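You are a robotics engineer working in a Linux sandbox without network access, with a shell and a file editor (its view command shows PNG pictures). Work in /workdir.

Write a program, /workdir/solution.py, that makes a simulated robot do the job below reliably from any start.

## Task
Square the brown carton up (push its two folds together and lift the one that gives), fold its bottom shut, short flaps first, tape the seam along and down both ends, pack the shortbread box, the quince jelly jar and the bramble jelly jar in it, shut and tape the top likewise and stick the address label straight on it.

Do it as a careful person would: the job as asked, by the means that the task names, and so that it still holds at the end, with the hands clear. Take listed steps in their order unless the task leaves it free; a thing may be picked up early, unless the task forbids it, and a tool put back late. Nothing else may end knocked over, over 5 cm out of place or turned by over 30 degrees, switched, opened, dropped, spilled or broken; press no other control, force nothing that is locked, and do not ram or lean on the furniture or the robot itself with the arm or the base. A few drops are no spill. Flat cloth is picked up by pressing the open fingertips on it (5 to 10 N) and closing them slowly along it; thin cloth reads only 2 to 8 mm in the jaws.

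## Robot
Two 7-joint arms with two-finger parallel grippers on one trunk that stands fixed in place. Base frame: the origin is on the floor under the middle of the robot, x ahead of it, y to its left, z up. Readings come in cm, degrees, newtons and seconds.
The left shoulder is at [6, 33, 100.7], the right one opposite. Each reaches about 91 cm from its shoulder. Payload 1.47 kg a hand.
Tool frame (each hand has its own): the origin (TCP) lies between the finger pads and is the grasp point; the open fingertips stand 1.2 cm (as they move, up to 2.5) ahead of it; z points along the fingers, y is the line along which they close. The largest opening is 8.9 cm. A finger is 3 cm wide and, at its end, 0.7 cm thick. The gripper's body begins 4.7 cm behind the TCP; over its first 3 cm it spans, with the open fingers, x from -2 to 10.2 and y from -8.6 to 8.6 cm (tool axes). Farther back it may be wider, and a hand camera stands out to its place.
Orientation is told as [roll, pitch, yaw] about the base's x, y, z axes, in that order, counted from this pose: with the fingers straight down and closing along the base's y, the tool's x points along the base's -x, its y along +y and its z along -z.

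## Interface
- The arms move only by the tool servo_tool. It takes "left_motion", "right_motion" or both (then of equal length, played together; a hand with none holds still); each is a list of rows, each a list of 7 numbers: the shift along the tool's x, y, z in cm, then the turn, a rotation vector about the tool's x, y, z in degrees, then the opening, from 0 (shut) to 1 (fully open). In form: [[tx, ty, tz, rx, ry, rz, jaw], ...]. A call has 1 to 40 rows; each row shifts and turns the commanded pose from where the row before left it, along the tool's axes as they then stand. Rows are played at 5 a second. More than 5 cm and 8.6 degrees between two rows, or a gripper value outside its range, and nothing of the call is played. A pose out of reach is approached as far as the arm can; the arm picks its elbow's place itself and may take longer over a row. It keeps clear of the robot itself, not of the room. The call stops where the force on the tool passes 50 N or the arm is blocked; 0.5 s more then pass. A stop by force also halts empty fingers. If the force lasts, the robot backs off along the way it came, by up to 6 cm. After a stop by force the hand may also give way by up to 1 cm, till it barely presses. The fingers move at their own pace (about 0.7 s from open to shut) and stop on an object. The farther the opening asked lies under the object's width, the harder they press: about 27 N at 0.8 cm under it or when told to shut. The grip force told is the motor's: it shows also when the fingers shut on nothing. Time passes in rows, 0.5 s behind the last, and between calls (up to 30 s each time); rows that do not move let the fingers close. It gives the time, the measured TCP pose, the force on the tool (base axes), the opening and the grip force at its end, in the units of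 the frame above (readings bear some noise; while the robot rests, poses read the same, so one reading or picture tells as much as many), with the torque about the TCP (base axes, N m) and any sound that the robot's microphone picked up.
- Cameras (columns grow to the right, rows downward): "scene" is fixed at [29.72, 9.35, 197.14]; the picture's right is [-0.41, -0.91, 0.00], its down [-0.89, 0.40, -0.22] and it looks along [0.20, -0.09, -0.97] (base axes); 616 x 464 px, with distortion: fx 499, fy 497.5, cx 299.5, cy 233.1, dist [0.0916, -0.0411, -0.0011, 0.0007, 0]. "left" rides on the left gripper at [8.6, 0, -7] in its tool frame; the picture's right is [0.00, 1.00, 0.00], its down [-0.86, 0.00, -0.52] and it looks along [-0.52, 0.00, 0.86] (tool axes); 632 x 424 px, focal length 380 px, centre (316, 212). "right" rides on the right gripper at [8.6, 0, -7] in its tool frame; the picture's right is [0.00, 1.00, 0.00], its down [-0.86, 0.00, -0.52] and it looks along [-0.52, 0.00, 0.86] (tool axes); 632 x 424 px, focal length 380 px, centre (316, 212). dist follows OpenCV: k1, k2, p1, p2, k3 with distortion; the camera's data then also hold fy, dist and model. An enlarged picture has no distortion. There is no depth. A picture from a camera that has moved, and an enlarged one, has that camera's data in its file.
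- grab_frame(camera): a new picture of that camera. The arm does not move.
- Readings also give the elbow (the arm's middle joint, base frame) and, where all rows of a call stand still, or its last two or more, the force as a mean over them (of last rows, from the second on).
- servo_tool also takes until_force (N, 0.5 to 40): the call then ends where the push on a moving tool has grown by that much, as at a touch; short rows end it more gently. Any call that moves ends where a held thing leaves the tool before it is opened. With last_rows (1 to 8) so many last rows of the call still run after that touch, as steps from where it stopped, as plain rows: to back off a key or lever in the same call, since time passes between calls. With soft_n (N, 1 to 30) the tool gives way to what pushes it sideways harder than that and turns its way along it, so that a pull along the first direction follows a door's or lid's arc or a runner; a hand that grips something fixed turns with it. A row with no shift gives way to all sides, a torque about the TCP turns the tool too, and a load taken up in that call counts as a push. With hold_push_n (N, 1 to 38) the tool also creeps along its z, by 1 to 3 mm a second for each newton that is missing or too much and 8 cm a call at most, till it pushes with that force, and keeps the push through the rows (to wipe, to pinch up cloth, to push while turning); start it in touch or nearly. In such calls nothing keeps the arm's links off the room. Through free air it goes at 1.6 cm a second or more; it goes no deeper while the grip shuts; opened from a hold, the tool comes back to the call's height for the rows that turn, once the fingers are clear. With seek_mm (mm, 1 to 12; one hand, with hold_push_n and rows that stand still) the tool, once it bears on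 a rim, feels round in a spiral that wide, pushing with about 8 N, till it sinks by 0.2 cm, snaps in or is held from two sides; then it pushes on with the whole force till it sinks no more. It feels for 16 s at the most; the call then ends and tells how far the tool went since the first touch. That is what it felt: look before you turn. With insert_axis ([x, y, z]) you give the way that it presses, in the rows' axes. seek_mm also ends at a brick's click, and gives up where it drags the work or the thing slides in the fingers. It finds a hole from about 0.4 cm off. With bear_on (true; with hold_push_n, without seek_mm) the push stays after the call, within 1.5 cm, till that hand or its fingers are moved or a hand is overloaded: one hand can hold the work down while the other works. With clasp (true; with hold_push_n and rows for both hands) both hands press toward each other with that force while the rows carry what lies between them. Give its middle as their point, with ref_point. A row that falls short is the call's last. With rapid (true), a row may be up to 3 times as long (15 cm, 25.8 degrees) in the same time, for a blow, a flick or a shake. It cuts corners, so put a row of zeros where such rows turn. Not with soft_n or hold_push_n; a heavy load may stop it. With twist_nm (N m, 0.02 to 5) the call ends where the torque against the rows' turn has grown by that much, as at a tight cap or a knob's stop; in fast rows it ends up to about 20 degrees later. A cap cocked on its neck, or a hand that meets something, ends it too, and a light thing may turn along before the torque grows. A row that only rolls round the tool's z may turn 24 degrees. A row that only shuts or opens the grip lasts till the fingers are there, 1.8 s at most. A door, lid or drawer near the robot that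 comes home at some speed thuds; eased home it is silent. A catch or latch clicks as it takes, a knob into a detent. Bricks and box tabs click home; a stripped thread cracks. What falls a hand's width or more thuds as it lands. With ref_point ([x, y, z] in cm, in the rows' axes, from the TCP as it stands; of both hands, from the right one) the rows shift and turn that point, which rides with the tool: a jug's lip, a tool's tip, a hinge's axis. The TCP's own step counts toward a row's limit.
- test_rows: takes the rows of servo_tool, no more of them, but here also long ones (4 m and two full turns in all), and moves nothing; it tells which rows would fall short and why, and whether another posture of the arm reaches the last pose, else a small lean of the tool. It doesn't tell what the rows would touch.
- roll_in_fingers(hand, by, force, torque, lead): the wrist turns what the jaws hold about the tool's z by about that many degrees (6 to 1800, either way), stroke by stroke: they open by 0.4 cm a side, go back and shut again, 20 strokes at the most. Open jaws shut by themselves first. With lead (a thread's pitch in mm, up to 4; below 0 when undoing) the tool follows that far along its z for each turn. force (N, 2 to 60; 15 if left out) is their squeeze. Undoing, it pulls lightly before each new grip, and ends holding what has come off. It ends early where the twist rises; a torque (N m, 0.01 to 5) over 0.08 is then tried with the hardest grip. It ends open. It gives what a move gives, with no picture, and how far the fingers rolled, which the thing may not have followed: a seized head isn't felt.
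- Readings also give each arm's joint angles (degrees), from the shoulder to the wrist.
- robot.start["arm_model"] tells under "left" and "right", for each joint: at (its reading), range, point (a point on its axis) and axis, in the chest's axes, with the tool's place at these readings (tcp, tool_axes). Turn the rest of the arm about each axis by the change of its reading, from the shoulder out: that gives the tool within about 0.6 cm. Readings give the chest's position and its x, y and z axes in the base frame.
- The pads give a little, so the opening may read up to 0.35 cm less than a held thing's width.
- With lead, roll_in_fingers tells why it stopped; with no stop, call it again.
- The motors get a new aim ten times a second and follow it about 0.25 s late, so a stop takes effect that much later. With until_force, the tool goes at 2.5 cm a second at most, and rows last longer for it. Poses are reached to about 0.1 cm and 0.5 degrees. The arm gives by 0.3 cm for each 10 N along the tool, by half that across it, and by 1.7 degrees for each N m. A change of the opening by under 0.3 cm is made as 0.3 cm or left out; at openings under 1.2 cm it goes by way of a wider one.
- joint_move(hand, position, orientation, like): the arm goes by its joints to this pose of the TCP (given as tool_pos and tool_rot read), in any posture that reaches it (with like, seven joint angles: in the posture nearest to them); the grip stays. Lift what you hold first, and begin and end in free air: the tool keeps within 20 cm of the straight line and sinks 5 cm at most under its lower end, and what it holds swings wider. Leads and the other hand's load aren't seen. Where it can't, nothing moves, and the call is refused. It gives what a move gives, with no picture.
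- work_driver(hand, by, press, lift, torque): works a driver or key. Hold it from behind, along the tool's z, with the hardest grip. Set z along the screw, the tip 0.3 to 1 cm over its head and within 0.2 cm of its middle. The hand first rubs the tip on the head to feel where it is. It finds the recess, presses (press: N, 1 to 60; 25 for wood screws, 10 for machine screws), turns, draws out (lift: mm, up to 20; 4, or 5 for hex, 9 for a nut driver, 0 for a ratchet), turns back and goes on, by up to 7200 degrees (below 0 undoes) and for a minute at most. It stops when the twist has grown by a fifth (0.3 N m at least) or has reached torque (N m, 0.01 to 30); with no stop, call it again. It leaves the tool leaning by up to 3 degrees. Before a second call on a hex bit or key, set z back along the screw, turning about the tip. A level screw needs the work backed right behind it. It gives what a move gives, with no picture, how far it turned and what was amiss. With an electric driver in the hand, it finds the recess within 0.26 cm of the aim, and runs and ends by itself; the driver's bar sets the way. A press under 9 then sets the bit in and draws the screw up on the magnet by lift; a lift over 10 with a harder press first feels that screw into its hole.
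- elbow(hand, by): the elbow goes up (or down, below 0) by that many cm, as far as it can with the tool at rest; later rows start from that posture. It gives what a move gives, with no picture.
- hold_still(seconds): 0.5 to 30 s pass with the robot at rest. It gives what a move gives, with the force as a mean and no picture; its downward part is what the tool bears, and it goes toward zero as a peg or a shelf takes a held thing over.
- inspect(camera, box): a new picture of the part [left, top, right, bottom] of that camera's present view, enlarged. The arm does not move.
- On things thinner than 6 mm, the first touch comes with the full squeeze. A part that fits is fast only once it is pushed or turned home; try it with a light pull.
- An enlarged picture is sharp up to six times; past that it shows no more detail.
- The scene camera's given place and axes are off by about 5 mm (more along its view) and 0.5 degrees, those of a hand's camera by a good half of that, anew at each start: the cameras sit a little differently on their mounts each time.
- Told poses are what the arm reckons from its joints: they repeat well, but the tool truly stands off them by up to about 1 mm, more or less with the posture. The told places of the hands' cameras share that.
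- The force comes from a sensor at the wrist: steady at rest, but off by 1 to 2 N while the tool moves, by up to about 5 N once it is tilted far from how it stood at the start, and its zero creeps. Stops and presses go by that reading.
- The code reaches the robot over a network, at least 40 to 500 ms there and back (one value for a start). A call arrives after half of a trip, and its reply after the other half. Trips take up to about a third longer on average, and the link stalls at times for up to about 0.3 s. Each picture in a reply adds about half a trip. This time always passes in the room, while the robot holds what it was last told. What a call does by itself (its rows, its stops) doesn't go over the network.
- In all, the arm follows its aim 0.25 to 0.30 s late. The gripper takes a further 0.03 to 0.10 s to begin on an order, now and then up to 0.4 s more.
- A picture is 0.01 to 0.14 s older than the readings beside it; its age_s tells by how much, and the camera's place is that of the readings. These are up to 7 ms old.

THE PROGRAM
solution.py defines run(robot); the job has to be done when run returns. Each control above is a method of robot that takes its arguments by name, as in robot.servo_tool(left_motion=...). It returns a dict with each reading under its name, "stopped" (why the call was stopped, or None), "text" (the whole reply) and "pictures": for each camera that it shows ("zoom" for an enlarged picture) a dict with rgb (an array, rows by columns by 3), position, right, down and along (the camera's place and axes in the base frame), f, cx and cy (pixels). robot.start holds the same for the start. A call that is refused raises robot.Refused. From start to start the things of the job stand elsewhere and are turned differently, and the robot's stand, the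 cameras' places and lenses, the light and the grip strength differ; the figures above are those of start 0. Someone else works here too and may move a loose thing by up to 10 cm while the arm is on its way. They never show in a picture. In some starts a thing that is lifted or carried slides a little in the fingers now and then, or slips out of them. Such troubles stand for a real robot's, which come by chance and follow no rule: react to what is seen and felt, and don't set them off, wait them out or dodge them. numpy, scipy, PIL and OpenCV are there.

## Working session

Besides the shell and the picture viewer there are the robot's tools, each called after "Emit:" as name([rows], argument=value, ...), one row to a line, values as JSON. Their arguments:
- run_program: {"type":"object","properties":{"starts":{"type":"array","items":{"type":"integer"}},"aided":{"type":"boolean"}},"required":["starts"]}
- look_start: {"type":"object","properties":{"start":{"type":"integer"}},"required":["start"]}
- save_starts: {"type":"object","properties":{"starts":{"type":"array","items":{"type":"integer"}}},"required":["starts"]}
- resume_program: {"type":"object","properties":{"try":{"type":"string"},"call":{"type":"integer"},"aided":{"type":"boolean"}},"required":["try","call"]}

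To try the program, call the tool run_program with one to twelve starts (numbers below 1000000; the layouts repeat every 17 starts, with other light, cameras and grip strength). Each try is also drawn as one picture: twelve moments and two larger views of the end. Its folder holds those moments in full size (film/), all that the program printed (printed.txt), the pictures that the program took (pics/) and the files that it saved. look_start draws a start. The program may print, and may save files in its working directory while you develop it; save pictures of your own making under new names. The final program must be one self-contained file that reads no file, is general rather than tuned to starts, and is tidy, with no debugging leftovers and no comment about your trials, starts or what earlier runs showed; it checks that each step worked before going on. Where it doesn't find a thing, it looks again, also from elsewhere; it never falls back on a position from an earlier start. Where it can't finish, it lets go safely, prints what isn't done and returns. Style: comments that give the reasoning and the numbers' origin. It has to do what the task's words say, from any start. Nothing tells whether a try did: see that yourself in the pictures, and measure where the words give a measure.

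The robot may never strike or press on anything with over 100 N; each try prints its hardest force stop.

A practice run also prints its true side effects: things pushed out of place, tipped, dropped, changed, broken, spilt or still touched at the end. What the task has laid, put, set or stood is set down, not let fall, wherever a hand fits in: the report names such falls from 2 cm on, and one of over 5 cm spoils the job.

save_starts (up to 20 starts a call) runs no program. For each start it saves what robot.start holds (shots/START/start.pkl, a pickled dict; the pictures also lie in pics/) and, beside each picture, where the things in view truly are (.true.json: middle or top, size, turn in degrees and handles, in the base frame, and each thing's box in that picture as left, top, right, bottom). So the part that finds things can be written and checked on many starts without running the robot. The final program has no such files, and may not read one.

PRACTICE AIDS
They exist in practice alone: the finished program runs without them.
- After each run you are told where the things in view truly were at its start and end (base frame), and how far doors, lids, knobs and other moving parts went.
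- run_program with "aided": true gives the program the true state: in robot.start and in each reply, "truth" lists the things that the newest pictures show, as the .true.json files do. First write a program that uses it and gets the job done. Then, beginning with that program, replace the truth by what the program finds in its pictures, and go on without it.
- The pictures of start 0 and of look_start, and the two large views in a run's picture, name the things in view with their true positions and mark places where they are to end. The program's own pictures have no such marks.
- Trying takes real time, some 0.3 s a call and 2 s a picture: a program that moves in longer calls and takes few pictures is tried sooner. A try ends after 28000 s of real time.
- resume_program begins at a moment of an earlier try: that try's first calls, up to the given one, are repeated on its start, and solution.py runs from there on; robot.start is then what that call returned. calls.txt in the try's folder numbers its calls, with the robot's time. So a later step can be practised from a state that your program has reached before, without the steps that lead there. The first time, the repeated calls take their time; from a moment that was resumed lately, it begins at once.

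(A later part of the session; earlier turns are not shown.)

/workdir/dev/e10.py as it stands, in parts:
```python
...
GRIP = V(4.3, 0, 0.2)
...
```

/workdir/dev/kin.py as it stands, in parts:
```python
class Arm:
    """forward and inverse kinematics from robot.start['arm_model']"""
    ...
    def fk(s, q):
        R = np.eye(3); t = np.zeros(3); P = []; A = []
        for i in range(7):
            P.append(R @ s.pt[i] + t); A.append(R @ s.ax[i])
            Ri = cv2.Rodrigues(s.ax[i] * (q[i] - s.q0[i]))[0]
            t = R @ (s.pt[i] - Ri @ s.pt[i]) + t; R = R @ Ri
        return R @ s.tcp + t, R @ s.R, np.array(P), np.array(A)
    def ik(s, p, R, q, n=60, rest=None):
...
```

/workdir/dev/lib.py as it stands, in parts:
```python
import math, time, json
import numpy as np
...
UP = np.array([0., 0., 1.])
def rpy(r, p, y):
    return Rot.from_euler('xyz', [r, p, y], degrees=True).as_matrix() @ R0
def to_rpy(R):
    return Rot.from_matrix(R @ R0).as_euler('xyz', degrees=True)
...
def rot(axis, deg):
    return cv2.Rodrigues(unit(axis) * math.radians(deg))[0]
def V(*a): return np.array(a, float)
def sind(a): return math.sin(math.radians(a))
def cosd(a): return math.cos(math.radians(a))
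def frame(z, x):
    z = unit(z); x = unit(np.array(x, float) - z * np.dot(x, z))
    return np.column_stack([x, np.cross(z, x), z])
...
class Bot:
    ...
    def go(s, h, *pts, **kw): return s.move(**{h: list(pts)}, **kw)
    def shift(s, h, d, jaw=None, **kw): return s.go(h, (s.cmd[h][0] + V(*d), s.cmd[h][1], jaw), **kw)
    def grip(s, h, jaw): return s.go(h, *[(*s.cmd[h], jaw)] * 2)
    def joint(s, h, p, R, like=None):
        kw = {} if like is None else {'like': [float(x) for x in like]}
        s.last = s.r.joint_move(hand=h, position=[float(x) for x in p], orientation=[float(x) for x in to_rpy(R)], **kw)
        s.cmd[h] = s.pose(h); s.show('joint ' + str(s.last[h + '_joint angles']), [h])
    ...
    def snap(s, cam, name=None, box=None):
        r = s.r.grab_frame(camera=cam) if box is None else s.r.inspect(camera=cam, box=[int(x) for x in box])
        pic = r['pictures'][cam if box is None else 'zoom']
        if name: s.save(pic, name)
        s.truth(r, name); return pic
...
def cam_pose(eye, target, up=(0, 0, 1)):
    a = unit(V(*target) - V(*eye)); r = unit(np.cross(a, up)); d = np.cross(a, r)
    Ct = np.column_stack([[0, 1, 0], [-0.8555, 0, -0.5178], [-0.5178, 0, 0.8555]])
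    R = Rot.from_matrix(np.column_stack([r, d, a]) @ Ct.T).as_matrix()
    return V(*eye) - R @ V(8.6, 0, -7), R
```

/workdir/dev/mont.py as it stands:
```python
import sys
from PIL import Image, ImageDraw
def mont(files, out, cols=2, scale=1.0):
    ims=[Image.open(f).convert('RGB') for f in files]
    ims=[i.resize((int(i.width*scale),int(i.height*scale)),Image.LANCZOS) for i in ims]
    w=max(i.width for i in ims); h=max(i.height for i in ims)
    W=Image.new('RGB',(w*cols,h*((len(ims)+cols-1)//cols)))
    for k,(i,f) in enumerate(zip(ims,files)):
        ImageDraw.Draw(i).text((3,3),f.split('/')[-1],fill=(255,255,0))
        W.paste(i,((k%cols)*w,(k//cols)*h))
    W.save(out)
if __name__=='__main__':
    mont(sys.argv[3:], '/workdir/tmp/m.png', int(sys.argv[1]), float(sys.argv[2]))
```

Emit:
run_program(starts=[0], aided=true)

```text
start 0: the program crashed; ended at 15 s after 10 calls; force stops 0; side effects: parcel gun is still touched; picture: runs/014_start0/film.png
truly, at the start (base frame, cm): brown carton middle [69.4, 10.8, 74.2], turned -93.0 degrees; shortbread box middle [64.6, 41.2, 76.2], turned -163.0 degrees; brown carton inside top [65.5, 11.0, 80.3], turned -93.0 degrees; quince jelly jar middle [55.6, 31.9, 77.0], turned -65.0 degrees; bramble jelly jar middle [71.6, 27.9, 77.0], turned -4.0 degrees; address label middle [62.9, -43.2, 81.5], turned -75.0 degrees; brown carton back bottom flap middle [61.3, -0.9, 75.0], turned to 0.0 degrees (shut 90.0, open 0.0); brown carton back wall middle [68.9, -1.2, 75.0], turned to 178.0 degrees (shut 90.0, open 0.0); brown carton front bottom flap middle [61.8, 11.1, 74.2], turned to 0.0 degrees (shut 90.0, open 0.0); brown carton left bottom flap middle [62.4, 15.6, 74.8], turned to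 0.0 degrees (shut 90.0, open 0.0); red tape gun middle [71.9, -23.8, 76.9], turned 5.0 degrees; brown carton back top flap middle [76.5, -1.5, 75.0], turned to 0.0 degrees (shut 90.0, open 0.0)
truly, at the end (base frame, cm): brown carton middle [69.4, 10.8, 74.2], turned -93.0 degrees; shortbread box middle [64.6, 41.2, 76.2], turned -163.0 degrees; brown carton inside top [65.5, 11.0, 80.3], turned -93.0 degrees; quince jelly jar middle [55.6, 31.9, 77.0], turned -65.0 degrees; bramble jelly jar middle [71.6, 27.9, 77.0], turned -4.0 degrees; address label middle [62.9, -43.2, 81.5], turned -75.0 degrees; red tape gun middle [72.3, -23.7, 99.5], turned 5.0 degrees; label stand middle [65.5, -42.5, 77.7], turned -75.0 degrees; brown carton left bottom flap middle [62.4, 15.6, 74.8], turned to 0.0 degrees (shut 90.0, open 0.0); brown carton right wall middle [68.7, -5.7, 74.4], turned to 2.0 degrees (shut 90.0, open 0.0); brown carton right bottom flap middle [61.4, -5.4, 74.4], turned to -0.0 degrees (shut 90.0, open 0.0); brown carton front bottom flap middle [61.8, 11.1, 74.2], turned to 0.0 degrees (shut 90.0, open 0.0); brown carton back wall middle [68.9, -1.2, 75.0], turned to 178.0 degrees (shut 90.0, open 0.0); brown carton back bottom flap middle [61.3, -0.9, 75.0], turned to 0.0 degrees (shut 90.0, open 0.0); brown carton back top flap middle [76.5, -1.5, 75.0], turned to 0.0 degrees (shut 90.0, open 0.0); brown carton left wall middle [69.6, 15.3, 74.8], turned to 2.0 degrees (shut 90.0, open 0.0)
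truly, parts that move: brown carton back bottom flap turns from 90 (shut) to 0 (open) degrees: 0 at the start, 0 to 0 on the way, 0 at the end; brown carton back wall turns from 90 (shut) to 0 (open) degrees: 178 at the start, 178 to 178 on the way, 178 at the end; brown carton front bottom flap turns from 90 (shut) to 0 (open) degrees: 0 at the start, 0 to 0 on the way, 0 at the end; brown carton left bottom flap turns from 90 (shut) to 0 (open) degrees: 0 at the start, 0 to 0 on the way, 0 at the end; brown carton back top flap turns from 90 (shut) to 0 (open) degrees: 0 at the start, 0 to 0 on the way, 0 at the end; brown carton left wall turns from 90 (shut) to 0 (open) degrees: 2 at the start, 2 to 2 on the way, 2 at the end; brown carton left top flap turns from 90 (shut) to 0 (open) degrees: 0 at the start, 0 to 0 on the way, 0 at the end; brown carton front top flap turns from 90 (shut) to 0 (open) degrees: 0 at the start, 0 to 0 on the way, 0 at the end
[3.3] joint [7.3, -16.1, -2.5, 128.0, -0.9, 68.2, 5.1] L [45.01, 29.91, 99.98] [-0.1, -0.2, 179.8] F[0.2, 0.1, 0.0] T[-0.01, 0.04, 0.0] w8.88
[6.2]  R [67.1, -25.9, 77.08] [0.2, -0.2, 4.9] F[0.2, 0.1, 0.2] T[-0.03, 0.03, 0.0] w5.28
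[7.6]  R [67.02, -25.91, 77.05] [0.1, -0.2, 5.0] F[-0.9, -0.4, 1.7] T[0.04, 0.18, 0.06] w2.2
   TRUTH grip0 ([69.4, 10.8, 74.2], -93.0, 0, [21.0, 9.1, 0.4]) {'bbf': 0.0, 'btf': 0.0, 'bw': 178.0, 'fbf': 0.0, 'ftf': 0.0, 'lbf': 0.0, 'ltf': 0.0, 'lw': 2.0}
[9.4]  R [66.95, -25.95, 79.99] [0.0, 0.1, 5.0] F[0.0, -0.1, -4.0] T[-0.11, 0.3, 0.0] w2.2
[10.5] still L [45.02, 29.98, 99.99] [-0.1, -0.2, 180.0] F[0.0, 0.2, 0.1] T[-0.03, 0.01, 0.0] w8.88 R [66.96, -25.95, 79.99] [0.1, 0.1, 5.0] F[0.2, 0.0, -4.1] T[-0.11, 0.33, 0.0] w2.2
   TRUTH grip1 ([69.4, 10.8, 74.2], -93.0, 0, [21.0, 9.1, 0.4]) {'bbf': 0.0, 'btf': 0.0, 'bw': 178.0, 'fbf': 0.0, 'lbf': 0.0, 'lw': 2.0, 'rtf': -0.0, 'rw': 2.0}
[13.8]  R [66.93, -25.92, 101.97] [0.0, 0.1, 5.0] F[0.2, 0.3, -4.2] T[-0.16, 0.33, 0.0] w2.2
[14.9] still L [45.03, 29.98, 99.99] [-0.1, -0.2, 180.0] F[0.2, 0.3, 0.2] T[-0.05, 0.04, 0.0] w8.88 R [66.93, -25.94, 101.96] [0.0, 0.1, 5.0] F[0.0, 0.0, -4.1] T[-0.11, 0.31, 0.0] w2.2
solution.py:123: UserWarning: Gimbal lock detected. Setting third angle to zero since it is not possible to uniquely determine all angles.
  b.joint('right', *work(V(65, -8, 92), t, 0), [20, 0, 0, 90, 0, -20, 0]); b.still()
Traceback (most recent call last):
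  File "solution.py", line 123, in run
    b.joint('right', *work(V(65, -8, 92), t, 0), [20, 0, 0, 90, 0, -20, 0]); b.still()
    ~~~~~~~^^^^^^^^^^^^^^^^^^^^^^^^^^^^^^^^^^^^^^^^^^^^^^^^^^^^^^^^^^^^^^^^
  File "solution.py", line 76, in joint
    s.last = s.r.joint_move(hand=h, position=[float(x) for x in p], orientation=[float(x) for x in to_rpy(R)], **kw)
             ~~~~~~~~~~~~~~^^^^^^^^^^^^^^^^^^^^^^^^^^^^^^^^^^^^^^^^^^^^^^^^^^^^^^^^^^^^^^^^^^^^^^^^^^^^^^^^^^^^^^^^^
Refused: it found no way there; nothing moved
```

```bash
cd /workdir; ls runs/014_start0/film; python3 dev/mont.py 2 1 runs/014_start0/grip0.png runs/014_start0/grip1.png
```

```text
00_0s.png
01_0s.png
02_6s.png
03_6s.png
04_6s.png
05_6s.png
06_14s.png
07_14s.png
08_14s.png
09_14s.png
10_15s.png
11_15s.png
```

View /workdir/tmp/m.png

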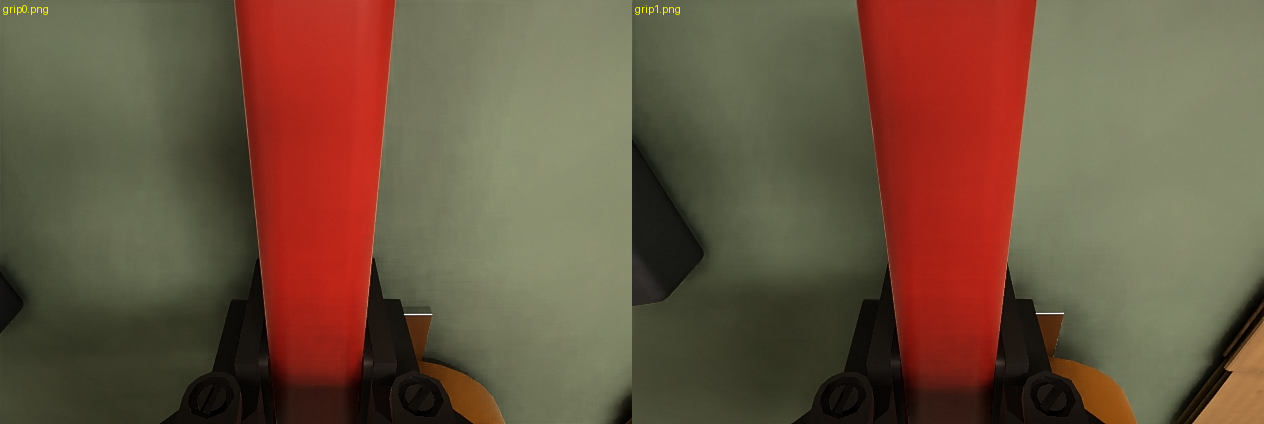

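View /workdir/runs/014_start0/film.png

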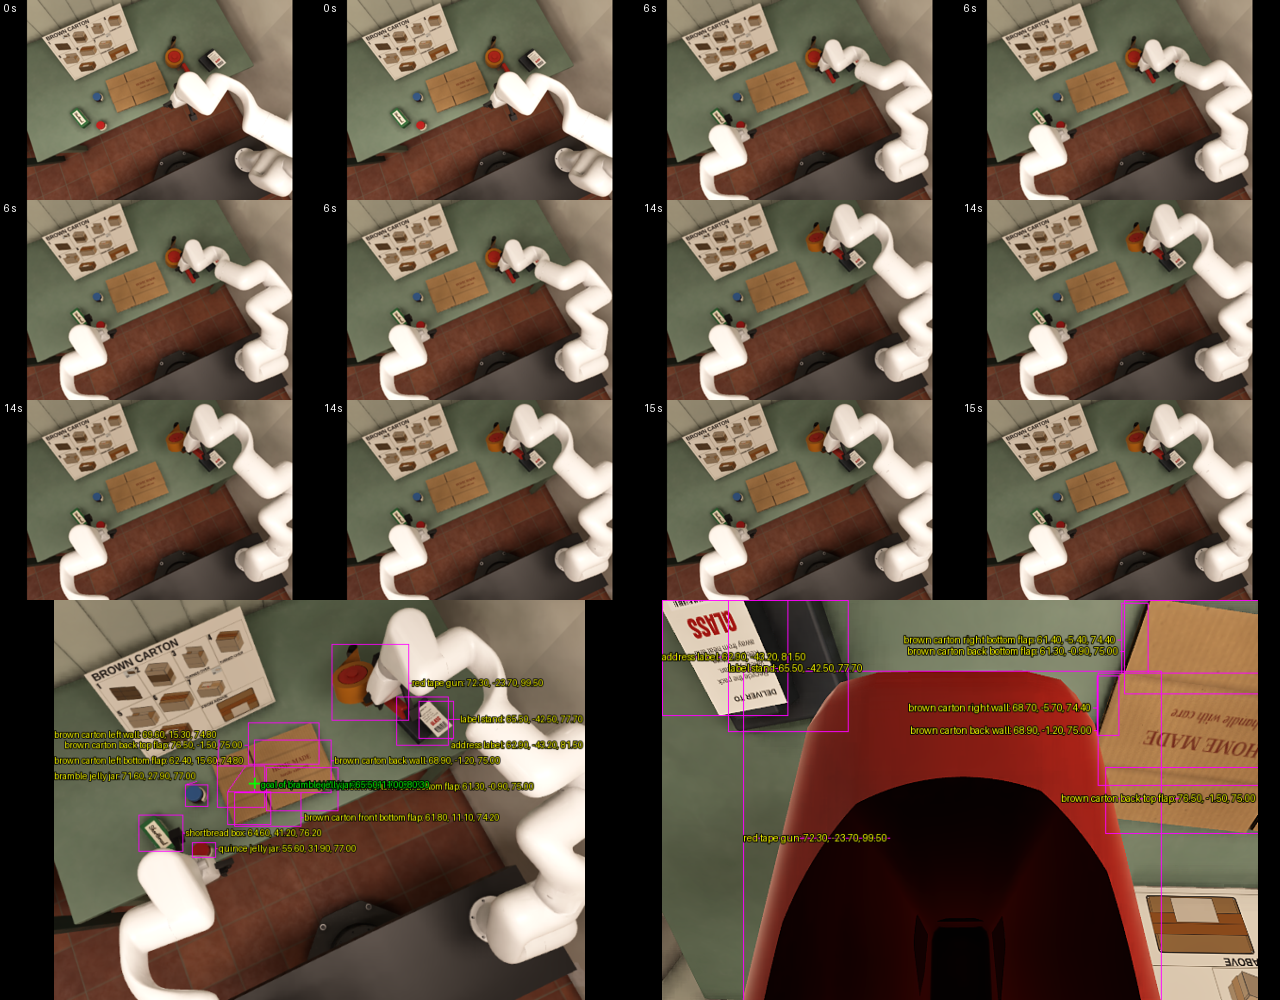

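```bash
cd /workdir/dev; cat > k1.py <<'EOF'
import pickle, warnings
warnings.simplefilter('ignore')
exec(open('lib.py').read()); exec(open('kin.py').read())
st = pickle.load(open('../shots/0/start.pkl', 'rb'))
A = {h: Arm(st['arm_model'][h], V(*st['chest position'])) for h in ('left', 'right')}
np.set_printoptions(precision=1, suppress=True, linewidth=160)
def follow(h, q, poses, name=''):
    q = np.radians(q); p0, R0_ = A[h].fk(q)[:2]
    for p, R in poses:
        rv = Rot.from_matrix(R0_.T @ R).as_rotvec(); n = max(1, int(np.linalg.norm(rv) / .15), int(np.linalg.norm(p - p0) / 4)); ok = True
        for i in range(1, n + 1):
            q, k = A[h].ik(p0 + (p - p0) * i / n, R0_ @ cv2.Rodrigues(rv * i / n)[0], q); ok &= k
        print(name, 'ok ' if ok else 'BAD', p, np.degrees(q), 'elbow', A[h].fk(q)[2][3], 'wrist', A[h].fk(q)[2][5]); p0, R0_ = p, R
    return np.degrees(q)
EOF
cat > k2.py <<'EOF'
exec(open('k1.py').read())
p, R, P, ax = A['right'].fk(np.radians([5.3, -14.9, 5.6, 126.8, 1.7, 68.1, 9.9])); print(p, to_rpy(R)); print(P); print(ax)
ROLLER = V(23.3, -3.17, 0); GRIP = V(4.0, 0, 0.3)
def gun_hand(roller, u, w, beta, side):
    G = np.column_stack([u, np.cross(w, u), w])
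    return roller + G @ (GRIP - ROLLER), frame(-w * cosd(beta) + u * sind(beta), u * side)
def work(roller, t, a, beta, side):
    return gun_hand(roller, -UP * cosd(a) + t * sind(a), np.cross(UP, t), beta, side)
u = V(cosd(5), sind(5), 0); ro = V(62.7, -26.3, 76.9) + u * 23.3 - np.cross(UP, u) * 3.17
for beta, side, q0 in [(22, -1, [25.9, -3.6, 5.2, 107.4, 0.3, 76.2, -149.0]), (46, 1, [5.3, -14.9, 5.6, 126.8, 1.7, 68.1, 9.9])]:
  for yaw in (90, 135, 180):
    for sg in (1, -1):
      print('beta', beta, 'yaw', yaw, sg)
      p, R = gun_hand(ro, u, UP, beta, side)
      t = V(cosd(yaw), sind(yaw), 0); c = V(65, 0, 89.5)
      W = [work(c - t * 12 - UP * 4, t, 55, beta, side), work(c + UP, t, 25, beta, side), work(c + t * 12 - UP * 4, t, -50, beta, side)]
      mid = [(p + UP * 30, R @ rot(UP, sg * a)) for a in (0, 90)]
      follow('right', q0, [(p, R)] + mid + [(W[1][0] + UP * 5, W[1][1])] + W)
EOF
python3 k2.py 2>&1 | cut -c1-170
```

```text
[ 45. -25. 100.] [  -0.1   -0.1 -179.8]
[[  6.  -33.  100.7]
 [  6.  -33.  100.7]
 [ -1.5 -33.7 129. ]
 [  3.5 -32.7 130.3]
 [ 37.6 -26.4 124.7]
 [ 37.6 -26.4 124.7]
 [ 45.1 -25.1 115. ]]
[[ 0.   0.   1. ]
 [-0.1  1.   0. ]
 [-0.3 -0.   1. ]
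 [-0.2  1.  -0. ]
 [ 0.9  0.2 -0.4]
 [-0.2  1.   0. ]
 [-0.   0.  -1. ]]
beta 22 yaw 90 1
 ok  [ 66.7 -26.   77.2] [   4.2   32.9    1.9  115.6   -7.6    9.6 -172.1] elbow [ 26.3 -31.3 122.4] wrist [ 50.6 -28.4  97.3]
 BAD [ 66.7 -26.  107.2] [ -24.2   10.6   34.2   96.3   -9.    53.1 -172.1] elbow [ 16.  -34.3 128.7] wrist [ 50.6 -28.3 127.3]
 ok  [ 66.7 -26.  107.2] [-17.1   9.8  26.1  96.4  -6.7  52.9 -84.1] elbow [ 15.9 -33.6 128.8] wrist [ 50.6 -28.2 127.2]
 ok  [ 64.7 -11.  111.7] [ -2.    8.3  40.1 118.4  64.1 -31.7 -29. ] elbow [ 14.3 -29.9 129.1] wrist [ 39.3  -9.  116. ]
 ok  [ 64.7 -29.6  94. ] [-44.3  36.8  39.8 138.6 -24.9 -57.2  41. ] elbow [ 23.2 -45.1 121.7] wrist [ 39.7 -35.7  92.1]
 ok  [ 64.7 -11.  106.7] [  1.   12.6  35.6 125.1  48.7 -37.4 -13.5] elbow [ 16.5 -29.7 128.3] wrist [ 39.1 -10.4 109.6]
 BAD [ 64.7  24.7 100.3] [  59.8   82.8    9.8   11.5   91.4  -72.  -140.1] elbow [20.2 -6.8 99.2] wrist [ 37.7  23.1 104.3]
beta 22 yaw 90 -1
 ok  [ 66.7 -26.   77.2] [   4.2   32.9    1.9  115.6   -7.6    9.6 -172.1] elbow [ 26.3 -31.3 122.4] wrist [ 50.6 -28.4  97.3]
 BAD [ 66.7 -26.  107.2] [ -24.2   10.6   34.2   96.3   -9.    53.1 -172.1] elbow [ 16.  -34.3 128.7] wrist [ 50.6 -28.3 127.3]
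 BAD [ 66.7 -26.  107.2] [ -47.2   76.2  118.8   90.8  -90.   101.5 -172.1] elbow [ 28.3 -50.3 110.1] wrist [ 52.6 -32.1 127.9]
 BAD [ 64.7 -11.  111.7] [ -83.8  -15.6   96.1  104.4 -145.4   -4.6 -172.1] elbow [ 10.3 -24.  128.7] wrist [ 44.6 -17.  126.8]
 BAD [ 64.7 -29.6  94. ] [-171.8   -7.4  168.7  139.  -172.1   47.4 -105.6] elbow [ 15.  -32.7 129.1] wrist [ 40.3 -34.6 104.9]
 BAD [ 64.7 -11.  106.7] [ -92.3  -12.2  108.6  110.9 -147.8    4.7 -172.1] elbow [ 11.3 -25.4 129. ] wrist [ 44.6 -16.9 121.8]
 BAD [ 64.7  24.7 100.3] [-113.3 -102.3   19.2   42.1  -88.6  -69.3 -172.1] elbow [19.4 -6.4 99.3] wrist [ 37.8  22.  108.6]
beta 22 yaw 135 1
 ok  [ 66.7 -26.   77.2] [   4.2   32.9    1.9  115.6   -7.6    9.6 -172.1] elbow [ 26.3 -31.3 122.4] wrist [ 50.6 -28.4  97.3]
 BAD [ 66.7 -26.  107.2] [ -24.2   10.6   34.2   96.3   -9.    53.1 -172.1] elbow [ 16.  -34.3 128.7] wrist [ 50.6 -28.3 127.3]
 ok  [ 66.7 -26.  107.2] [-17.1   9.8  26.1  96.4  -6.7  52.9 -84.1] elbow [ 15.9 -33.6 128.8] wrist [ 50.6 -28.2 127.2]
 ok  [ 72.6  -8.  111.7] [-22.4  22.5  44.   95.3  70.6  27.4 -70.9] elbow [ 21.  -35.2 126.3] wrist [ 53.2 -22.3 121. ]
 ok  [ 85.7 -21.2  94. ] [-18.8  67.3  32.3  51.2  58.2  53.6 -50.6] elbow [ 34.1 -39.6 107.9] wrist [ 68.7 -39.  101.5]
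 ok  [ 72.6  -8.  106.7] [-24.2  26.8  47.1  97.8  76.2  24.2 -80.8] elbow [ 22.5 -36.2 125.2] wrist [ 53.7 -22.1 117.2]
 ok  [ 47.3  17.3 100.3] [ 123.9   61.5  -80.7  103.7  172.1    1.9 -161.2] elbow [ -4.3  -8.4 113.9] wrist [ 23.3  12.7 108.7]
beta 22 yaw 135 -1
 ok  [ 66.7 -26.   77.2] [   4.2   32.9    1.9  115.6   -7.6    9.6 -172.1] elbow [ 26.3 -31.3 122.4] wrist [ 50.6 -28.4  97.3]
 BAD [ 66.7 -26.  107.2] [ -24.2   10.6   34.2   96.3   -9.    53.1 -172.1] elbow [ 16.  -34.3 128.7] wrist [ 50.6 -28.3 127.3]
 BAD [ 66.7 -26.  107.2] [ -47.2   76.2  118.8   90.8  -90.   101.5 -172.1] elbow [ 28.3 -50.3 110.1] wrist [ 52.6 -32.1 127.9]
 BAD [ 72.6  -8.  111.7] [ -41.2   96.4  112.6   94.3  -86.8   41.2 -172.1] elbow [ 31.3 -48.7  99.4] wrist [ 57.4 -28.9 112.1]
 BAD [ 85.7 -21.2  94. ] [-24.7 112.1 133.   50.5 -70.3  58.4  -7.4] elbow [ 33.5 -41.4  93. ] wrist [ 68.5 -40.2  96.1]
 ok  [ 72.6  -8.  106.7] [-39.6 108.  116.9  97.6 -99.9  47.9  20.6] elbow [ 31.  -47.6  93.9] wrist [ 57.  -28.6 107.9]
 ok  [ 47.3  17.3 100.3] [ -14.9   77.8   94.1  126.  -154.2   82.5   40.1] elbow [ 35.  -35.3 107.2] wrist [ 29.7  -0.6 106.5]
beta 22 yaw 180 1
 ok  [ 66.7 -26.   77.2] [   4.2   32.9    1.9  115.6   -7.6    9.6 -172.1] elbow [ 26.3 -31.3 122.4] wrist [ 50.6 -28.4  97.3]
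 BAD [ 66.7 -26.  107.2] [ -24.2   10.6   34.2   96.3   -9.    53.1 -172.1] elbow [ 16.  -34.3 128.7] wrist [ 50.6 -28.3 127.3]
 ok  [ 66.7 -26.  107.2] [-17.1   9.8  26.1  96.4  -6.7  52.9 -84.1] elbow [ 15.9 -33.6 128.8] wrist [ 50.6 -28.2 127.2]
 BAD [ 76.   -0.3 111.7] [ -9.1  70.   73.1  34.6   1.7  77.8 -49.9] elbow [ 34.5 -32.4 109.3] wrist [ 68.  -25.1 116.8]
 BAD [94.6 -0.3 94. ] [-10.6  86.1  71.5  34.6   0.2  77.4 -36.5] elbow [ 35.8 -33.5 101. ] wrist [ 70.3 -27.4  99.1]
 BAD [ 76.   -0.3 106.7] [ -8.8  73.7  72.8  34.6   0.9  76.9 -53.5] elbow [ 35.  -32.4 107.4] wrist [ 68.9 -25.  112.9]
 ok  [ 40.3  -0.3 100.3] [ -66.8   60.    93.4  161.2  -18.9  -22.2 -102.7] elbow [ 20.8 -54.1 115.6] wrist [ 27.2 -22.6 101.6]
beta 22 yaw 180 -1
 ok  [ 66.7 -26.   77.2] [   4.2   32.9    1.9  115.6   -7.6    9.6 -172.1] elbow [ 26.3 -31.3 122.4] wrist [ 50.6 -28.4  97.3]
 BAD [ 66.7 -26.  107.2] [ -24.2   10.6   34.2   96.3   -9.    53.1 -172.1] elbow [ 16.  -34.3 128.7] wrist [ 50.6 -28.3 127.3]
 BAD [ 66.7 -26.  107.2] [ -47.2   76.2  118.8   90.8  -90.   101.5 -172.1] elbow [ 28.3 -50.3 110.1] wrist [ 52.6 -32.1 127.9]
 BAD [ 76.   -0.3 111.7] [  4.6  74.7  72.9   8.9  -1.9  89.1 -49.4] elbow [ 34.2 -25.7 106.9] wrist [ 67.9 -25.2 116.9]
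 BAD [94.6 -0.3 94. ] [  2.6  90.3  72.6   8.9  -0.1  87.2 -36.6] elbow [ 35.  -26.6  99. ] wrist [ 70.2 -27.3  99.5]
 BAD [ 76.   -0.3 106.7] [  4.7  78.3  71.5   8.9  -1.   88.3 -53.2] elbow [ 34.5 -25.6 105. ] wrist [ 68.8 -25.1 112.9]
 BAD [ 40.3  -0.3 100.3] [ 117.4  115.1  -95.5  162.  -172.1  118.  -116. ] elbow [-1.6 -6.8 88.7] wrist [ 26.5 -22.2 103.1]
beta 46 yaw 90 1
 ok  [ 66.7 -26.   77.2] [ 28.2  42.2 -27.6 126.5 -20.  -33.9  31.3] elbow [ 27.5 -24.2 119.3] wrist [ 44.8 -31.8  89.7]
 ok  [ 66.7 -26.  107.2] [-18.   -1.1  24.5 122.3  -3.3  12.7   4.6] elbow [ 10.7 -32.2 130.1] wrist [ 43.8 -28.6 118.9]
 ok  [ 66.7 -26.  107.2] [-20.3  -1.1  26.7 122.3  -3.1  12.7  94.4] elbow [ 10.7 -32.2 130.1] wrist [ 43.8 -28.5 118.9]
 BAD [ 64.7 -11.  111.7] [-72.4 -21.2  86.  112.5  54.9  26.3 172.1] elbow [  7.9 -21.6 128.1] wrist [ 42.1 -15.4 123.4]
 ok  [ 64.7 -29.6  94. ] [-75.9  38.9  80.  124.7  84.7  11.2 108.1] elbow [ 15.7 -50.3 122.9] wrist [ 45.9 -38.7 109.1]
 BAD [ 64.7 -11.  106.7] [ 35.8   2.2 -14.2 121.6  16.3   7.2 172.1] elbow [ 11.8 -30.4 129.8] wrist [ 42.3 -18.5 117.2]
 BAD [ 64.7  24.7 100.3] [ 67.4  81.1 -75.9  16.8  11.2  89.2 172.1] elbow [ 21.9  -8.1 104. ] wrist [ 37.5  23.1 108.8]
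beta 46 yaw 90 -1
 ok  [ 66.7 -26.   77.2] [ 28.2  42.2 -27.6 126.5 -20.  -33.9  31.3] elbow [ 27.5 -24.2 119.3] wrist [ 44.8 -31.8  89.7]
 ok  [ 66.7 -26.  107.2] [-18.   -1.1  24.5 122.3  -3.3  12.7   4.6] elbow [ 10.7 -32.2 130.1] wrist [ 43.8 -28.6 118.9]
 ok  [ 66.7 -26.  107.2] [-15.9  -1.   22.4 122.3  -3.7  12.7 -85.1] elbow [ 10.7 -32.3 130.1] wrist [ 43.8 -28.6 118.9]
 ok  [ 64.7 -11.  111.7] [  -4.8   -0.9   25.4  116.7    9.9   15.1 -157.4] elbow [ 10.5 -31.1 130. ] wrist [ 42.5 -19.1 122.1]
 BAD [ 64.7 -29.6  94. ] [  35.4   15.4  -46.6  126.1  107.2   53.5 -172.1] elbow [ 17.4 -29.6 128. ] wrist [ 45.4 -38.4 108.7]
 BAD [ 64.7 -11.  106.7] [  60.8  115.1 -142.4  120.3  146.1  111.6 -172.1] elbow [22.6 -9.9 92. ] wrist [ 41.3 -18.3 120.5]
 BAD [ 64.7  24.7 100.3] [  59.7   89.1 -172.1   17.4  131.   106.2 -158.4] elbow [ 21.4  -8.1 106.3] wrist [ 39.3  21.9 109.7]
beta 46 yaw 135 1
 ok  [ 66.7 -26.   77.2] [ 28.2  42.2 -27.6 126.5 -20.  -33.9  31.3] elbow [ 27.5 -24.2 119.3] wrist [ 44.8 -31.8  89.7]
 ok  [ 66.7 -26.  107.2] [-18.   -1.1  24.5 122.3  -3.3  12.7   4.6] elbow [ 10.7 -32.2 130.1] wrist [ 43.8 -28.6 118.9]
 ok  [ 66.7 -26.  107.2] [-20.3  -1.1  26.7 122.3  -3.1  12.7  94.4] elbow [ 10.7 -32.2 130.1] wrist [ 43.8 -28.5 118.9]
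 ok  [ 72.6  -8.  111.7] [-12.3  30.4  32.8  73.4  29.4  53.6 145.7] elbow [ 24.8 -34.2 123.7] wrist [ 58.5 -24.6 125.6]
 BAD [ 85.7 -21.2  94. ] [-14.1  84.7  64.   17.    0.1  82.3 155.5] elbow [ 35.7 -35.6 101.1] wrist [ 70.1 -41.9 103.3]
 BAD [ 72.6  -8.  106.7] [ 37.5  93.7  46.5  -0.1 -17.  144.4 143.5] elbow [ 26.7 -12.3  95.2] wrist [57.5  4.2 98.4]
 BAD [ 47.3  17.3 100.3] [ 90.9 115.1   8.4  -0.1 -77.  108.2 107.9] elbow [ 4.9 -8.7 83.5] wrist [ 5.5 25.6 76. ]
beta 46 yaw 135 -1
 ok  [ 66.7 -26.   77.2] [ 28.2  42.2 -27.6 126.5 -20.  -33.9  31.3] elbow [ 27.5 -24.2 119.3] wrist [ 44.8 -31.8  89.7]
 ok  [ 66.7 -26.  107.2] [-18.   -1.1  24.5 122.3  -3.3  12.7   4.6] elbow [ 10.7 -32.2 130.1] wrist [ 43.8 -28.6 118.9]
 ok  [ 66.7 -26.  107.2] [-15.9  -1.   22.4 122.3  -3.7  12.7 -85.1] elbow [ 10.7 -32.3 130.1] wrist [ 43.8 -28.6 118.9]
 BAD [ 72.6  -8.  111.7] [ -32.2   76.6  108.5   70.8  -61.2   66.9 -172.1] elbow [ 32.5 -43.7 109.1] wrist [ 61.  -28.3 122.6]
 BAD [ 85.7 -21.2  94. ] [ -14.5   87.4   86.7   15.9  -19.1   83.9 -172.1] elbow [ 35.7 -35.3 101.7] wrist [ 70.1 -42.2 103.1]
 BAD [ 72.6  -8.  106.7] [ 169.9 -113.1  168.8   -0.1   71.4  117.8 -145.6] elbow [ 30.4 -38.4  84.4] wrist [ 64.6 -42.9  78.1]
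 BAD [ 47.3  17.3 100.3] [-172.1  -85.6  122.6   -0.1   80.3  127.7  172.1] elbow [ 35.8 -33.3 100.1] wrist [ 68.4 -22.2 107. ]
beta 46 yaw 180 1
 ok  [ 66.7 -26.   77.2] [ 28.2  42.2 -27.6 126.5 -20.  -33.9  31.3] elbow [ 27.5 -24.2 119.3] wrist [ 44.8 -31.8  89.7]
 ok  [ 66.7 -26.  107.2] [-18.   -1.1  24.5 122.3  -3.3  12.7   4.6] elbow [ 10.7 -32.2 130.1] wrist [ 43.8 -28.6 118.9]
 ok  [ 66.7 -26.  107.2] [-20.3  -1.1  26.7 122.3  -3.1  12.7  94.4] elbow [ 10.7 -32.2 130.1] wrist [ 43.8 -28.5 118.9]
 BAD [ 76.   -0.3 111.7] [  4.8  66.7  52.4  16.6  -1.7 100.4 133.7] elbow [ 33.8 -26.5 109.3] wrist [ 66.2 -21.9 121.8]
 BAD [94.6 -0.3 94. ] [  0.9  83.9  51.6  16.6  -0.3 103.4 143.1] elbow [ 35.4 -28.4 100.6] wrist [ 70.4 -26.  102.9]
 BAD [ 76.   -0.3 106.7] [  4.9  69.9  52.   16.6  -2.   98.6 130.3] elbow [ 34.2 -26.4 107.7] wrist [ 67.3 -21.7 118.4]
 BAD [ 40.3  -0.3 100.3] [ 74.7 115.1  11.8  -0.1 -64.8 156.4  52.3] elbow [11.4 -9.2 83.6] wrist [22.  23.4 76. ]
beta 46 yaw 180 -1
 ok  [ 66.7 -26.   77.2] [ 28.2  42.2 -27.6 126.5 -20.  -33.9  31.3] elbow [ 27.5 -24.2 119.3] wrist [ 44.8 -31.8  89.7]
 ok  [ 66.7 -26.  107.2] [-18.   -1.1  24.5 122.3  -3.3  12.7   4.6] elbow [ 10.7 -32.2 130.1] wrist [ 43.8 -28.6 118.9]
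 ok  [ 66.7 -26.  107.2] [-15.9  -1.   22.4 122.3  -3.7  12.7 -85.1] elbow [ 10.7 -32.3 130.1] wrist [ 43.8 -28.6 118.9]
 BAD [ 76.   -0.3 111.7] [   1.4   68.5   69.1   19.4  -12.8   99.  -172.1] elbow [ 33.8 -27.4 109.7] wrist [ 66.7 -22.8 121.1]
 BAD [94.6 -0.3 94. ] [  -2.    86.    64.2   19.4   -3.8   98.5 -172.1] elbow [ 35.6 -29.3 100.5] wrist [ 70.6 -26.8 101.2]
 BAD [ 76.   -0.3 106.7] [   1.5   71.9   70.    19.4  -14.8   97.5 -172.1] elbow [ 34.3 -27.3 108.1] wrist [ 67.8 -22.6 117.6]
 BAD [ 40.3  -0.3 100.3] [ 172.1  115.1   25.2   -0.1 -102.9   88.4 -172.1] elbow [-18.6 -31.9  83.9] wrist [-51.8 -23.9  75.8]
```

```bash
cd /workdir
sed -i 's/^import math, time, json/import math, time, json, warnings\nwarnings.simplefilter("ignore")/' dev/lib.py
cat > dev/e10.py <<'EOF'
ROLLER = V(23.3, -3.17, 0); GRIP = V(4.2, 0, 0.2); BETA = 21
def gun_hand(roller, u, w):
    G = np.column_stack([u, np.cross(w, u), w])
    return roller + G @ (GRIP - ROLLER), frame(-w * cosd(BETA) + u * sind(BETA), -u)
def work(roller, t, a):
    return gun_hand(roller, -UP * cosd(a) + t * sind(a), np.cross(UP, t))
def gun(b, r=None):
    r = b.r.grab_frame(camera='scene')
    print('   GUN', [t for t in r['truth'] if 'gun' in t['name'] or 'tape' in t['name']])
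def run(robot):
    b = Bot(robot)
    b.joint('left', V(45, 30, 100), rpy(0, 0, 180), [0, 0, 0, 105, 0, 75, 0])
    u = V(cosd(5), sind(5), 0); v = np.cross(UP, u)
    ro = V(62.7, -26.3, 76.9) + u * ROLLER[0] + v * ROLLER[1]
    p, R = gun_hand(ro, u, UP)
    b.go('right', (p + UP * 12, R, .6), (p, R, .6)); print(b.last['right_joint angles'])
    b.grip('right', 0); gun(b)
    b.go('right', (p + UP * 3, R), step=1); gun(b)
    b.go('right', (p + UP * 25, R), step=2); gun(b)
    t = V(0, 1, 0)
    b.go('right', (p + UP * 30, R @ rot(UP, 90)), work(V(69, -8, 85), t, 20)); print(b.last['right_joint angles']); gun(b)
    b.go('left', cam_pose(V(58, 24, 84), V(69, 0, 77)))
    b.go('right', work(V(69, -8, 77.5), t, 20)); b.snap('left', 't0')
    b.go('right', work(V(69, -8, 74), t, 20), until_force=3, step=.4); b.snap('left', 't1'); gun(b)
    b.shift('right', (0, 0, -.4))
    for k in range(5):
        b.shift('right', (0, 2, 0), step=1)
    b.snap('left', 't2'); gun(b); b.snap('scene', 't3', (170, 110, 350, 270))
EOF
cd dev; cat lib.py e10.py > ../solution.py
```

```text
(no output)
```

Emit:
run_program(starts=[0], aided=true)

```text
start 0: the program ran to its end; ended at 33 s after 25 calls; force stops 1, the hardest at 50 N; side effects: parcel gun is still touched; picture: runs/015_start0/film.png
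truly, at the start (base frame, cm): brown carton middle [69.4, 10.8, 74.2], turned -93.0 degrees; shortbread box middle [64.6, 41.2, 76.2], turned -163.0 degrees; brown carton inside top [65.5, 11.0, 80.3], turned -93.0 degrees; quince jelly jar middle [55.6, 31.9, 77.0], turned -65.0 degrees; bramble jelly jar middle [71.6, 27.9, 77.0], turned -4.0 degrees; address label middle [62.9, -43.2, 81.5], turned -75.0 degrees; brown carton back bottom flap middle [61.3, -0.9, 75.0], turned to 0.0 degrees (shut 90.0, open 0.0); brown carton back wall middle [68.9, -1.2, 75.0], turned to 178.0 degrees (shut 90.0, open 0.0); brown carton front bottom flap middle [61.8, 11.1, 74.2], turned to 0.0 degrees (shut 90.0, open 0.0); brown carton left bottom flap middle [62.4, 15.6, 74.8], turned to 0.0 degrees (shut 90.0, open 0.0); red tape gun middle [71.9, -23.8, 76.9], turned 5.0 degrees; brown carton back top flap middle [76.5, -1.5, 75.0], turned to 0.0 degrees (shut 90.0, open 0.0)
truly, at the end (base frame, cm): brown carton middle [69.4, 10.8, 74.2], turned -93.0 degrees; shortbread box middle [64.6, 41.2, 76.2], turned -163.0 degrees; brown carton inside top [65.5, 11.0, 80.4], turned -93.0 degrees; quince jelly jar middle [55.7, 31.9, 77.0], turned -65.0 degrees; bramble jelly jar middle [71.6, 27.9, 77.0], turned -4.0 degrees; address label middle [62.9, -43.2, 81.5], turned -75.0 degrees; red tape gun middle [70.0, -7.0, 87.4], turned 53.0 degrees; brown carton left bottom flap middle [62.4, 15.6, 74.8], turned to 0.0 degrees (shut 90.0, open 0.0); brown carton front bottom flap middle [61.8, 11.1, 74.2], turned to -0.0 degrees (shut 90.0, open 0.0); brown carton left wall middle [69.6, 15.3, 74.8], turned to 2.0 degrees (shut 90.0, open 0.0); brown carton back wall middle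 [68.9, -1.2, 75.0], turned to 178.0 degrees (shut 90.0, open 0.0); brown carton left top flap middle [76.9, 15.0, 74.8], turned to 0.0 degrees (shut 90.0, open 0.0); brown carton back top flap middle [76.5, -1.5, 75.0], turned to 0.0 degrees (shut 90.0, open 0.0); brown carton back bottom flap middle [61.3, -0.9, 75.0], turned to 0.0 degrees (shut 90.0, open 0.0); brown carton front top flap middle [77.0, 10.5, 74.2], turned to 0.1 degrees (shut 90.0, open 0.0); label stand middle [65.5, -42.5, 77.7], turned -75.0 degrees
truly, parts that move: brown carton back bottom flap turns from 90 (shut) to 0 (open) degrees: 0 at the start, 0 to 0 on the way, 0 at the end; brown carton back wall turns from 90 (shut) to 0 (open) degrees: 178 at the start, 178 to 178 on the way, 178 at the end; brown carton front bottom flap turns from 90 (shut) to 0 (open) degrees: 0 at the start, 0 to 0 on the way, -0 at the end; brown carton left bottom flap turns from 90 (shut) to 0 (open) degrees: 0 at the start, 0 to 0 on the way, 0 at the end; brown carton back top flap turns from 90 (shut) to 0 (open) degrees: 0 at the start, 0 to 0 on the way, 0 at the end; brown carton left wall turns from 90 (shut) to 0 (open) degrees: 2 at the start, 2 to 2 on the way, 2 at the end; brown carton left top flap turns from 90 (shut) to 0 (open) degrees: 0 at the start, 0 to 0 on the way, 0 at the end; brown carton front top flap turns from 90 (shut) to 0 (open) degrees: 0 at the start, 0 to 0.1 on the way, 0.1 at the end
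2, 18.61, 82.25] [68.5, 80.5, -165.9] F[0.1, 0.6, -1.8] T[-0.2, -0.12, -0.05] w8.88 stops so far: 1, the hardest at 50 N stopped in row 14 (left hand): the force on the tool passed its limit at 50 N (the readings are from after the stop); the commanded pose is now the me
[23.5]  R [68.8, -17.55, 94.36] [-45.7, 61.1, 138.2] F[0.2, 0.4, -4.3] T[-0.06, 0.05, -0.05] w2.2 stops so far: 1, the hardest at 50 N
   TRUTH t0 ([69.4, 10.8, 74.2], -93.0, 0, [21.0, 9.1, 0.4]) {'bbf': 0.0, 'btf': 0.0, 'bw': 178.0, 'fbf': 0.0, 'ftf': 0.0, 'lbf': 0.0, 'ltf': 0.0, 'lw': 2.0}
[25.5]  R [68.78, -17.45, 93.17] [-46.3, 61.0, 137.8] F[0.2, 0.3, -2.6] T[0.17, 0.0, 0.0] w2.2 stops so far: 1, the hardest at 50 N stopped in row 6 (right hand): the force on the tool changed by as much as was asked; the commanded pose now lies on the row's line, as far along as t
   TRUTH t1 ([69.4, 10.8, 74.5], -93.0, 2, [21.0, 9.1, 0.4]) {'bbf': 0.0, 'btf': 0.0, 'bw': 178.0, 'fbf': -0.0, 'ftf': -0.0, 'lbf': 0.0, 'ltf': 0.0, 'lw': 2.0}
   GUN [{'name': 'red tape gun', 'centre': [69.9, -17.2, 87.4], 'size': [30.7, 12.5, 5.8], 'yaw': 53.0, 'tilt': 104, 'foot_top_z': [70.7, 104.2], 'handles': [[67.4, -18.8, 96.5]]}]
[26.9]  R [68.84, -17.53, 93.01] [-47.9, 60.9, 136.3] F[0.2, -0.7, 2.3] T[0.46, -0.11, -0.04] w2.2 stops so far: 1, the hardest at 50 N
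[27.9]  R [68.78, -15.56, 93.01] [-48.4, 60.8, 135.7] F[0.0, -0.7, 3.5] T[0.57, -0.18, -0.05] w2.2 stops so far: 1, the hardest at 50 N
[29.0]  R [68.81, -13.49, 93.02] [-48.9, 60.8, 135.4] F[0.3, -0.5, 4.0] T[0.68, -0.22, -0.04] w2.2 stops so far: 1, the hardest at 50 N
[30.0]  R [68.82, -11.53, 93.08] [-49.1, 60.7, 135.1] F[0.4, -0.9, 4.0] T[0.69, -0.33, -0.06] w2.2 stops so far: 1, the hardest at 50 N
[31.1]  R [68.83, -9.55, 93.13] [-48.8, 60.7, 135.4] F[-0.1, -0.6, 4.2] T[0.73, -0.26, -0.03] w2.2 stops so far: 1, the hardest at 50 N
[32.1]  R [68.84, -7.48, 93.08] [-49.2, 60.6, 135.2] F[0.6, -0.1, 3.9] T[0.77, -0.3, -0.06] w2.2 stops so far: 1, the hardest at 50 N
   TRUTH t2 ([69.4, 10.8, 74.2], -93.0, 0, [21.0, 9.1, 0.4]) {'bbf': 0.0, 'btf': 0.0, 'bw': 178.0, 'fbf': -0.0, 'ftf': 0.1, 'lbf': 0.0, 'ltf': 0.0, 'lw': 2.0}
   GUN [{'name': 'red tape gun', 'centre': [70.0, -7.0, 87.4], 'size': [30.7, 12.5, 5.8], 'yaw': 53.0, 'tilt': 105, 'foot_top_z': [70.6, 104.1], 'handles': [[67.4, -8.9, 96.3]]}]
   TRUTH t3 ([69.4, 10.8, 74.2], -93.0, 0, [21.0, 9.1, 0.4]) {'bbf': 0.0, 'btf': 0.0, 'bw': 178.0, 'fbf': -0.0, 'ftf': 0.1, 'lbf': 0.0, 'ltf': 0.0, 'lw': 2.0}
```

```bash
cd /workdir; head -20 runs/015_start0/printed.txt | cut -c1-260; python3 dev/mont.py 2 1 runs/015_start0/t0.png runs/015_start0/t1.png runs/015_start0/t2.png runs/015_start0/t3.png
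```

```text
[3.3] joint [7.3, -16.1, -2.5, 128.0, -0.9, 68.2, 5.1] L [45.01, 29.91, 99.98] [-0.1, -0.2, 179.8] F[0.2, 0.1, 0.0] T[-0.01, 0.04, 0.0] w8.88
[6.2]  R [66.98, -25.95, 77.12] [-0.1, -21.0, 5.2] F[0.2, 0.2, 0.1] T[-0.04, 0.03, -0.01] w5.28
[-6.8, 34.6, 12.2, 113.0, -26.3, 13.3, -158.7]
[7.6]  R [66.9, -25.98, 77.05] [0.0, -20.9, 5.2] F[1.1, 0.3, 0.0] T[0.04, 0.03, -0.07] w2.2
   GUN [{'name': 'red tape gun', 'centre': [71.9, -23.8, 76.9], 'size': [30.7, 12.5, 5.8], 'yaw': 5.0, 'tilt': 0, 'foot_top_z': [74.0, 79.8], 'handles': [[62.7, -26.4, 76.9]]}]
[9.2]  R [66.92, -25.95, 80.09] [-0.3, -20.9, 5.3] F[-0.1, 0.0, -3.6] T[-0.11, 0.24, 0.0] w2.2
   GUN [{'name': 'red tape gun', 'centre': [72.1, -23.8, 79.3], 'size': [30.7, 12.5, 5.8], 'yaw': 5.0, 'tilt': 10, 'foot_top_z': [73.7, 84.9], 'handles': [[63.1, -26.3, 80.9]]}]
[12.2]  R [66.86, -25.96, 102.13] [0.0, -20.6, 5.1] F[0.3, 0.4, -4.3] T[-0.18, 0.33, -0.03] w2.2
   GUN [{'name': 'red tape gun', 'centre': [72.1, -23.7, 101.0], 'size': [30.7, 12.5, 5.8], 'yaw': 5.0, 'tilt': 16, 'foot_top_z': [94.0, 107.9], 'handles': [[63.3, -26.3, 103.5]]}]
[18.8]  R [68.82, -17.51, 101.91] [-45.3, 61.9, 138.6] F[0.1, 0.6, -3.9] T[-0.05, 0.11, -0.06] w2.2
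[73.1, 22.1, -61.3, 109.7, 175.6, 10.6, -134.7]
   GUN [{'name': 'red tape gun', 'centre': [70.0, -17.3, 96.1], 'size': [30.7, 12.5, 5.8], 'yaw': 51.0, 'tilt': 105, 'foot_top_z': [79.4, 112.9], 'handles': [[67.4, -18.8, 105.2]]}]
[22.3]  L [58.92, 18.61, 82.25] [68.5, 80.5, -165.9] F[0.1, 0.6, -1.8] T[-0.2, -0.12, -0.05] w8.88 stops so far: 1, the hardest at 50 N stopped in row 14 (left hand): the force on the tool passed its limit at 50 N (the readings are from after the stop); the co
[23.5]  R [68.8, -17.55, 94.36] [-45.7, 61.1, 138.2] F[0.2, 0.4, -4.3] T[-0.06, 0.05, -0.05] w2.2 stops so far: 1, the hardest at 50 N
   TRUTH t0 ([69.4, 10.8, 74.2], -93.0, 0, [21.0, 9.1, 0.4]) {'bbf': 0.0, 'btf': 0.0, 'bw': 178.0, 'fbf': 0.0, 'ftf': 0.0, 'lbf': 0.0, 'ltf': 0.0, 'lw': 2.0}
[25.5]  R [68.78, -17.45, 93.17] [-46.3, 61.0, 137.8] F[0.2, 0.3, -2.6] T[0.17, 0.0, 0.0] w2.2 stops so far: 1, the hardest at 50 N stopped in row 6 (right hand): the force on the tool changed by as much as was asked; the commanded pose now lies on the row's l
   TRUTH t1 ([69.4, 10.8, 74.5], -93.0, 2, [21.0, 9.1, 0.4]) {'bbf': 0.0, 'btf': 0.0, 'bw': 178.0, 'fbf': -0.0, 'ftf': -0.0, 'lbf': 0.0, 'ltf': 0.0, 'lw': 2.0}
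   GUN [{'name': 'red tape gun', 'centre': [69.9, -17.2, 87.4], 'size': [30.7, 12.5, 5.8], 'yaw': 53.0, 'tilt': 104, 'foot_top_z': [70.7, 104.2], 'handles': [[67.4, -18.8, 96.5]]}]
[26.9]  R [68.84, -17.53, 93.01] [-47.9, 60.9, 136.3] F[0.2, -0.7, 2.3] T[0.46, -0.11, -0.04] w2.2 stops so far: 1, the hardest at 50 N
[27.9]  R [68.78, -15.56, 93.01] [-48.4, 60.8, 135.7] F[0.0, -0.7, 3.5] T[0.57, -0.18, -0.05] w2.2 stops so far: 1, the hardest at 50 N
```

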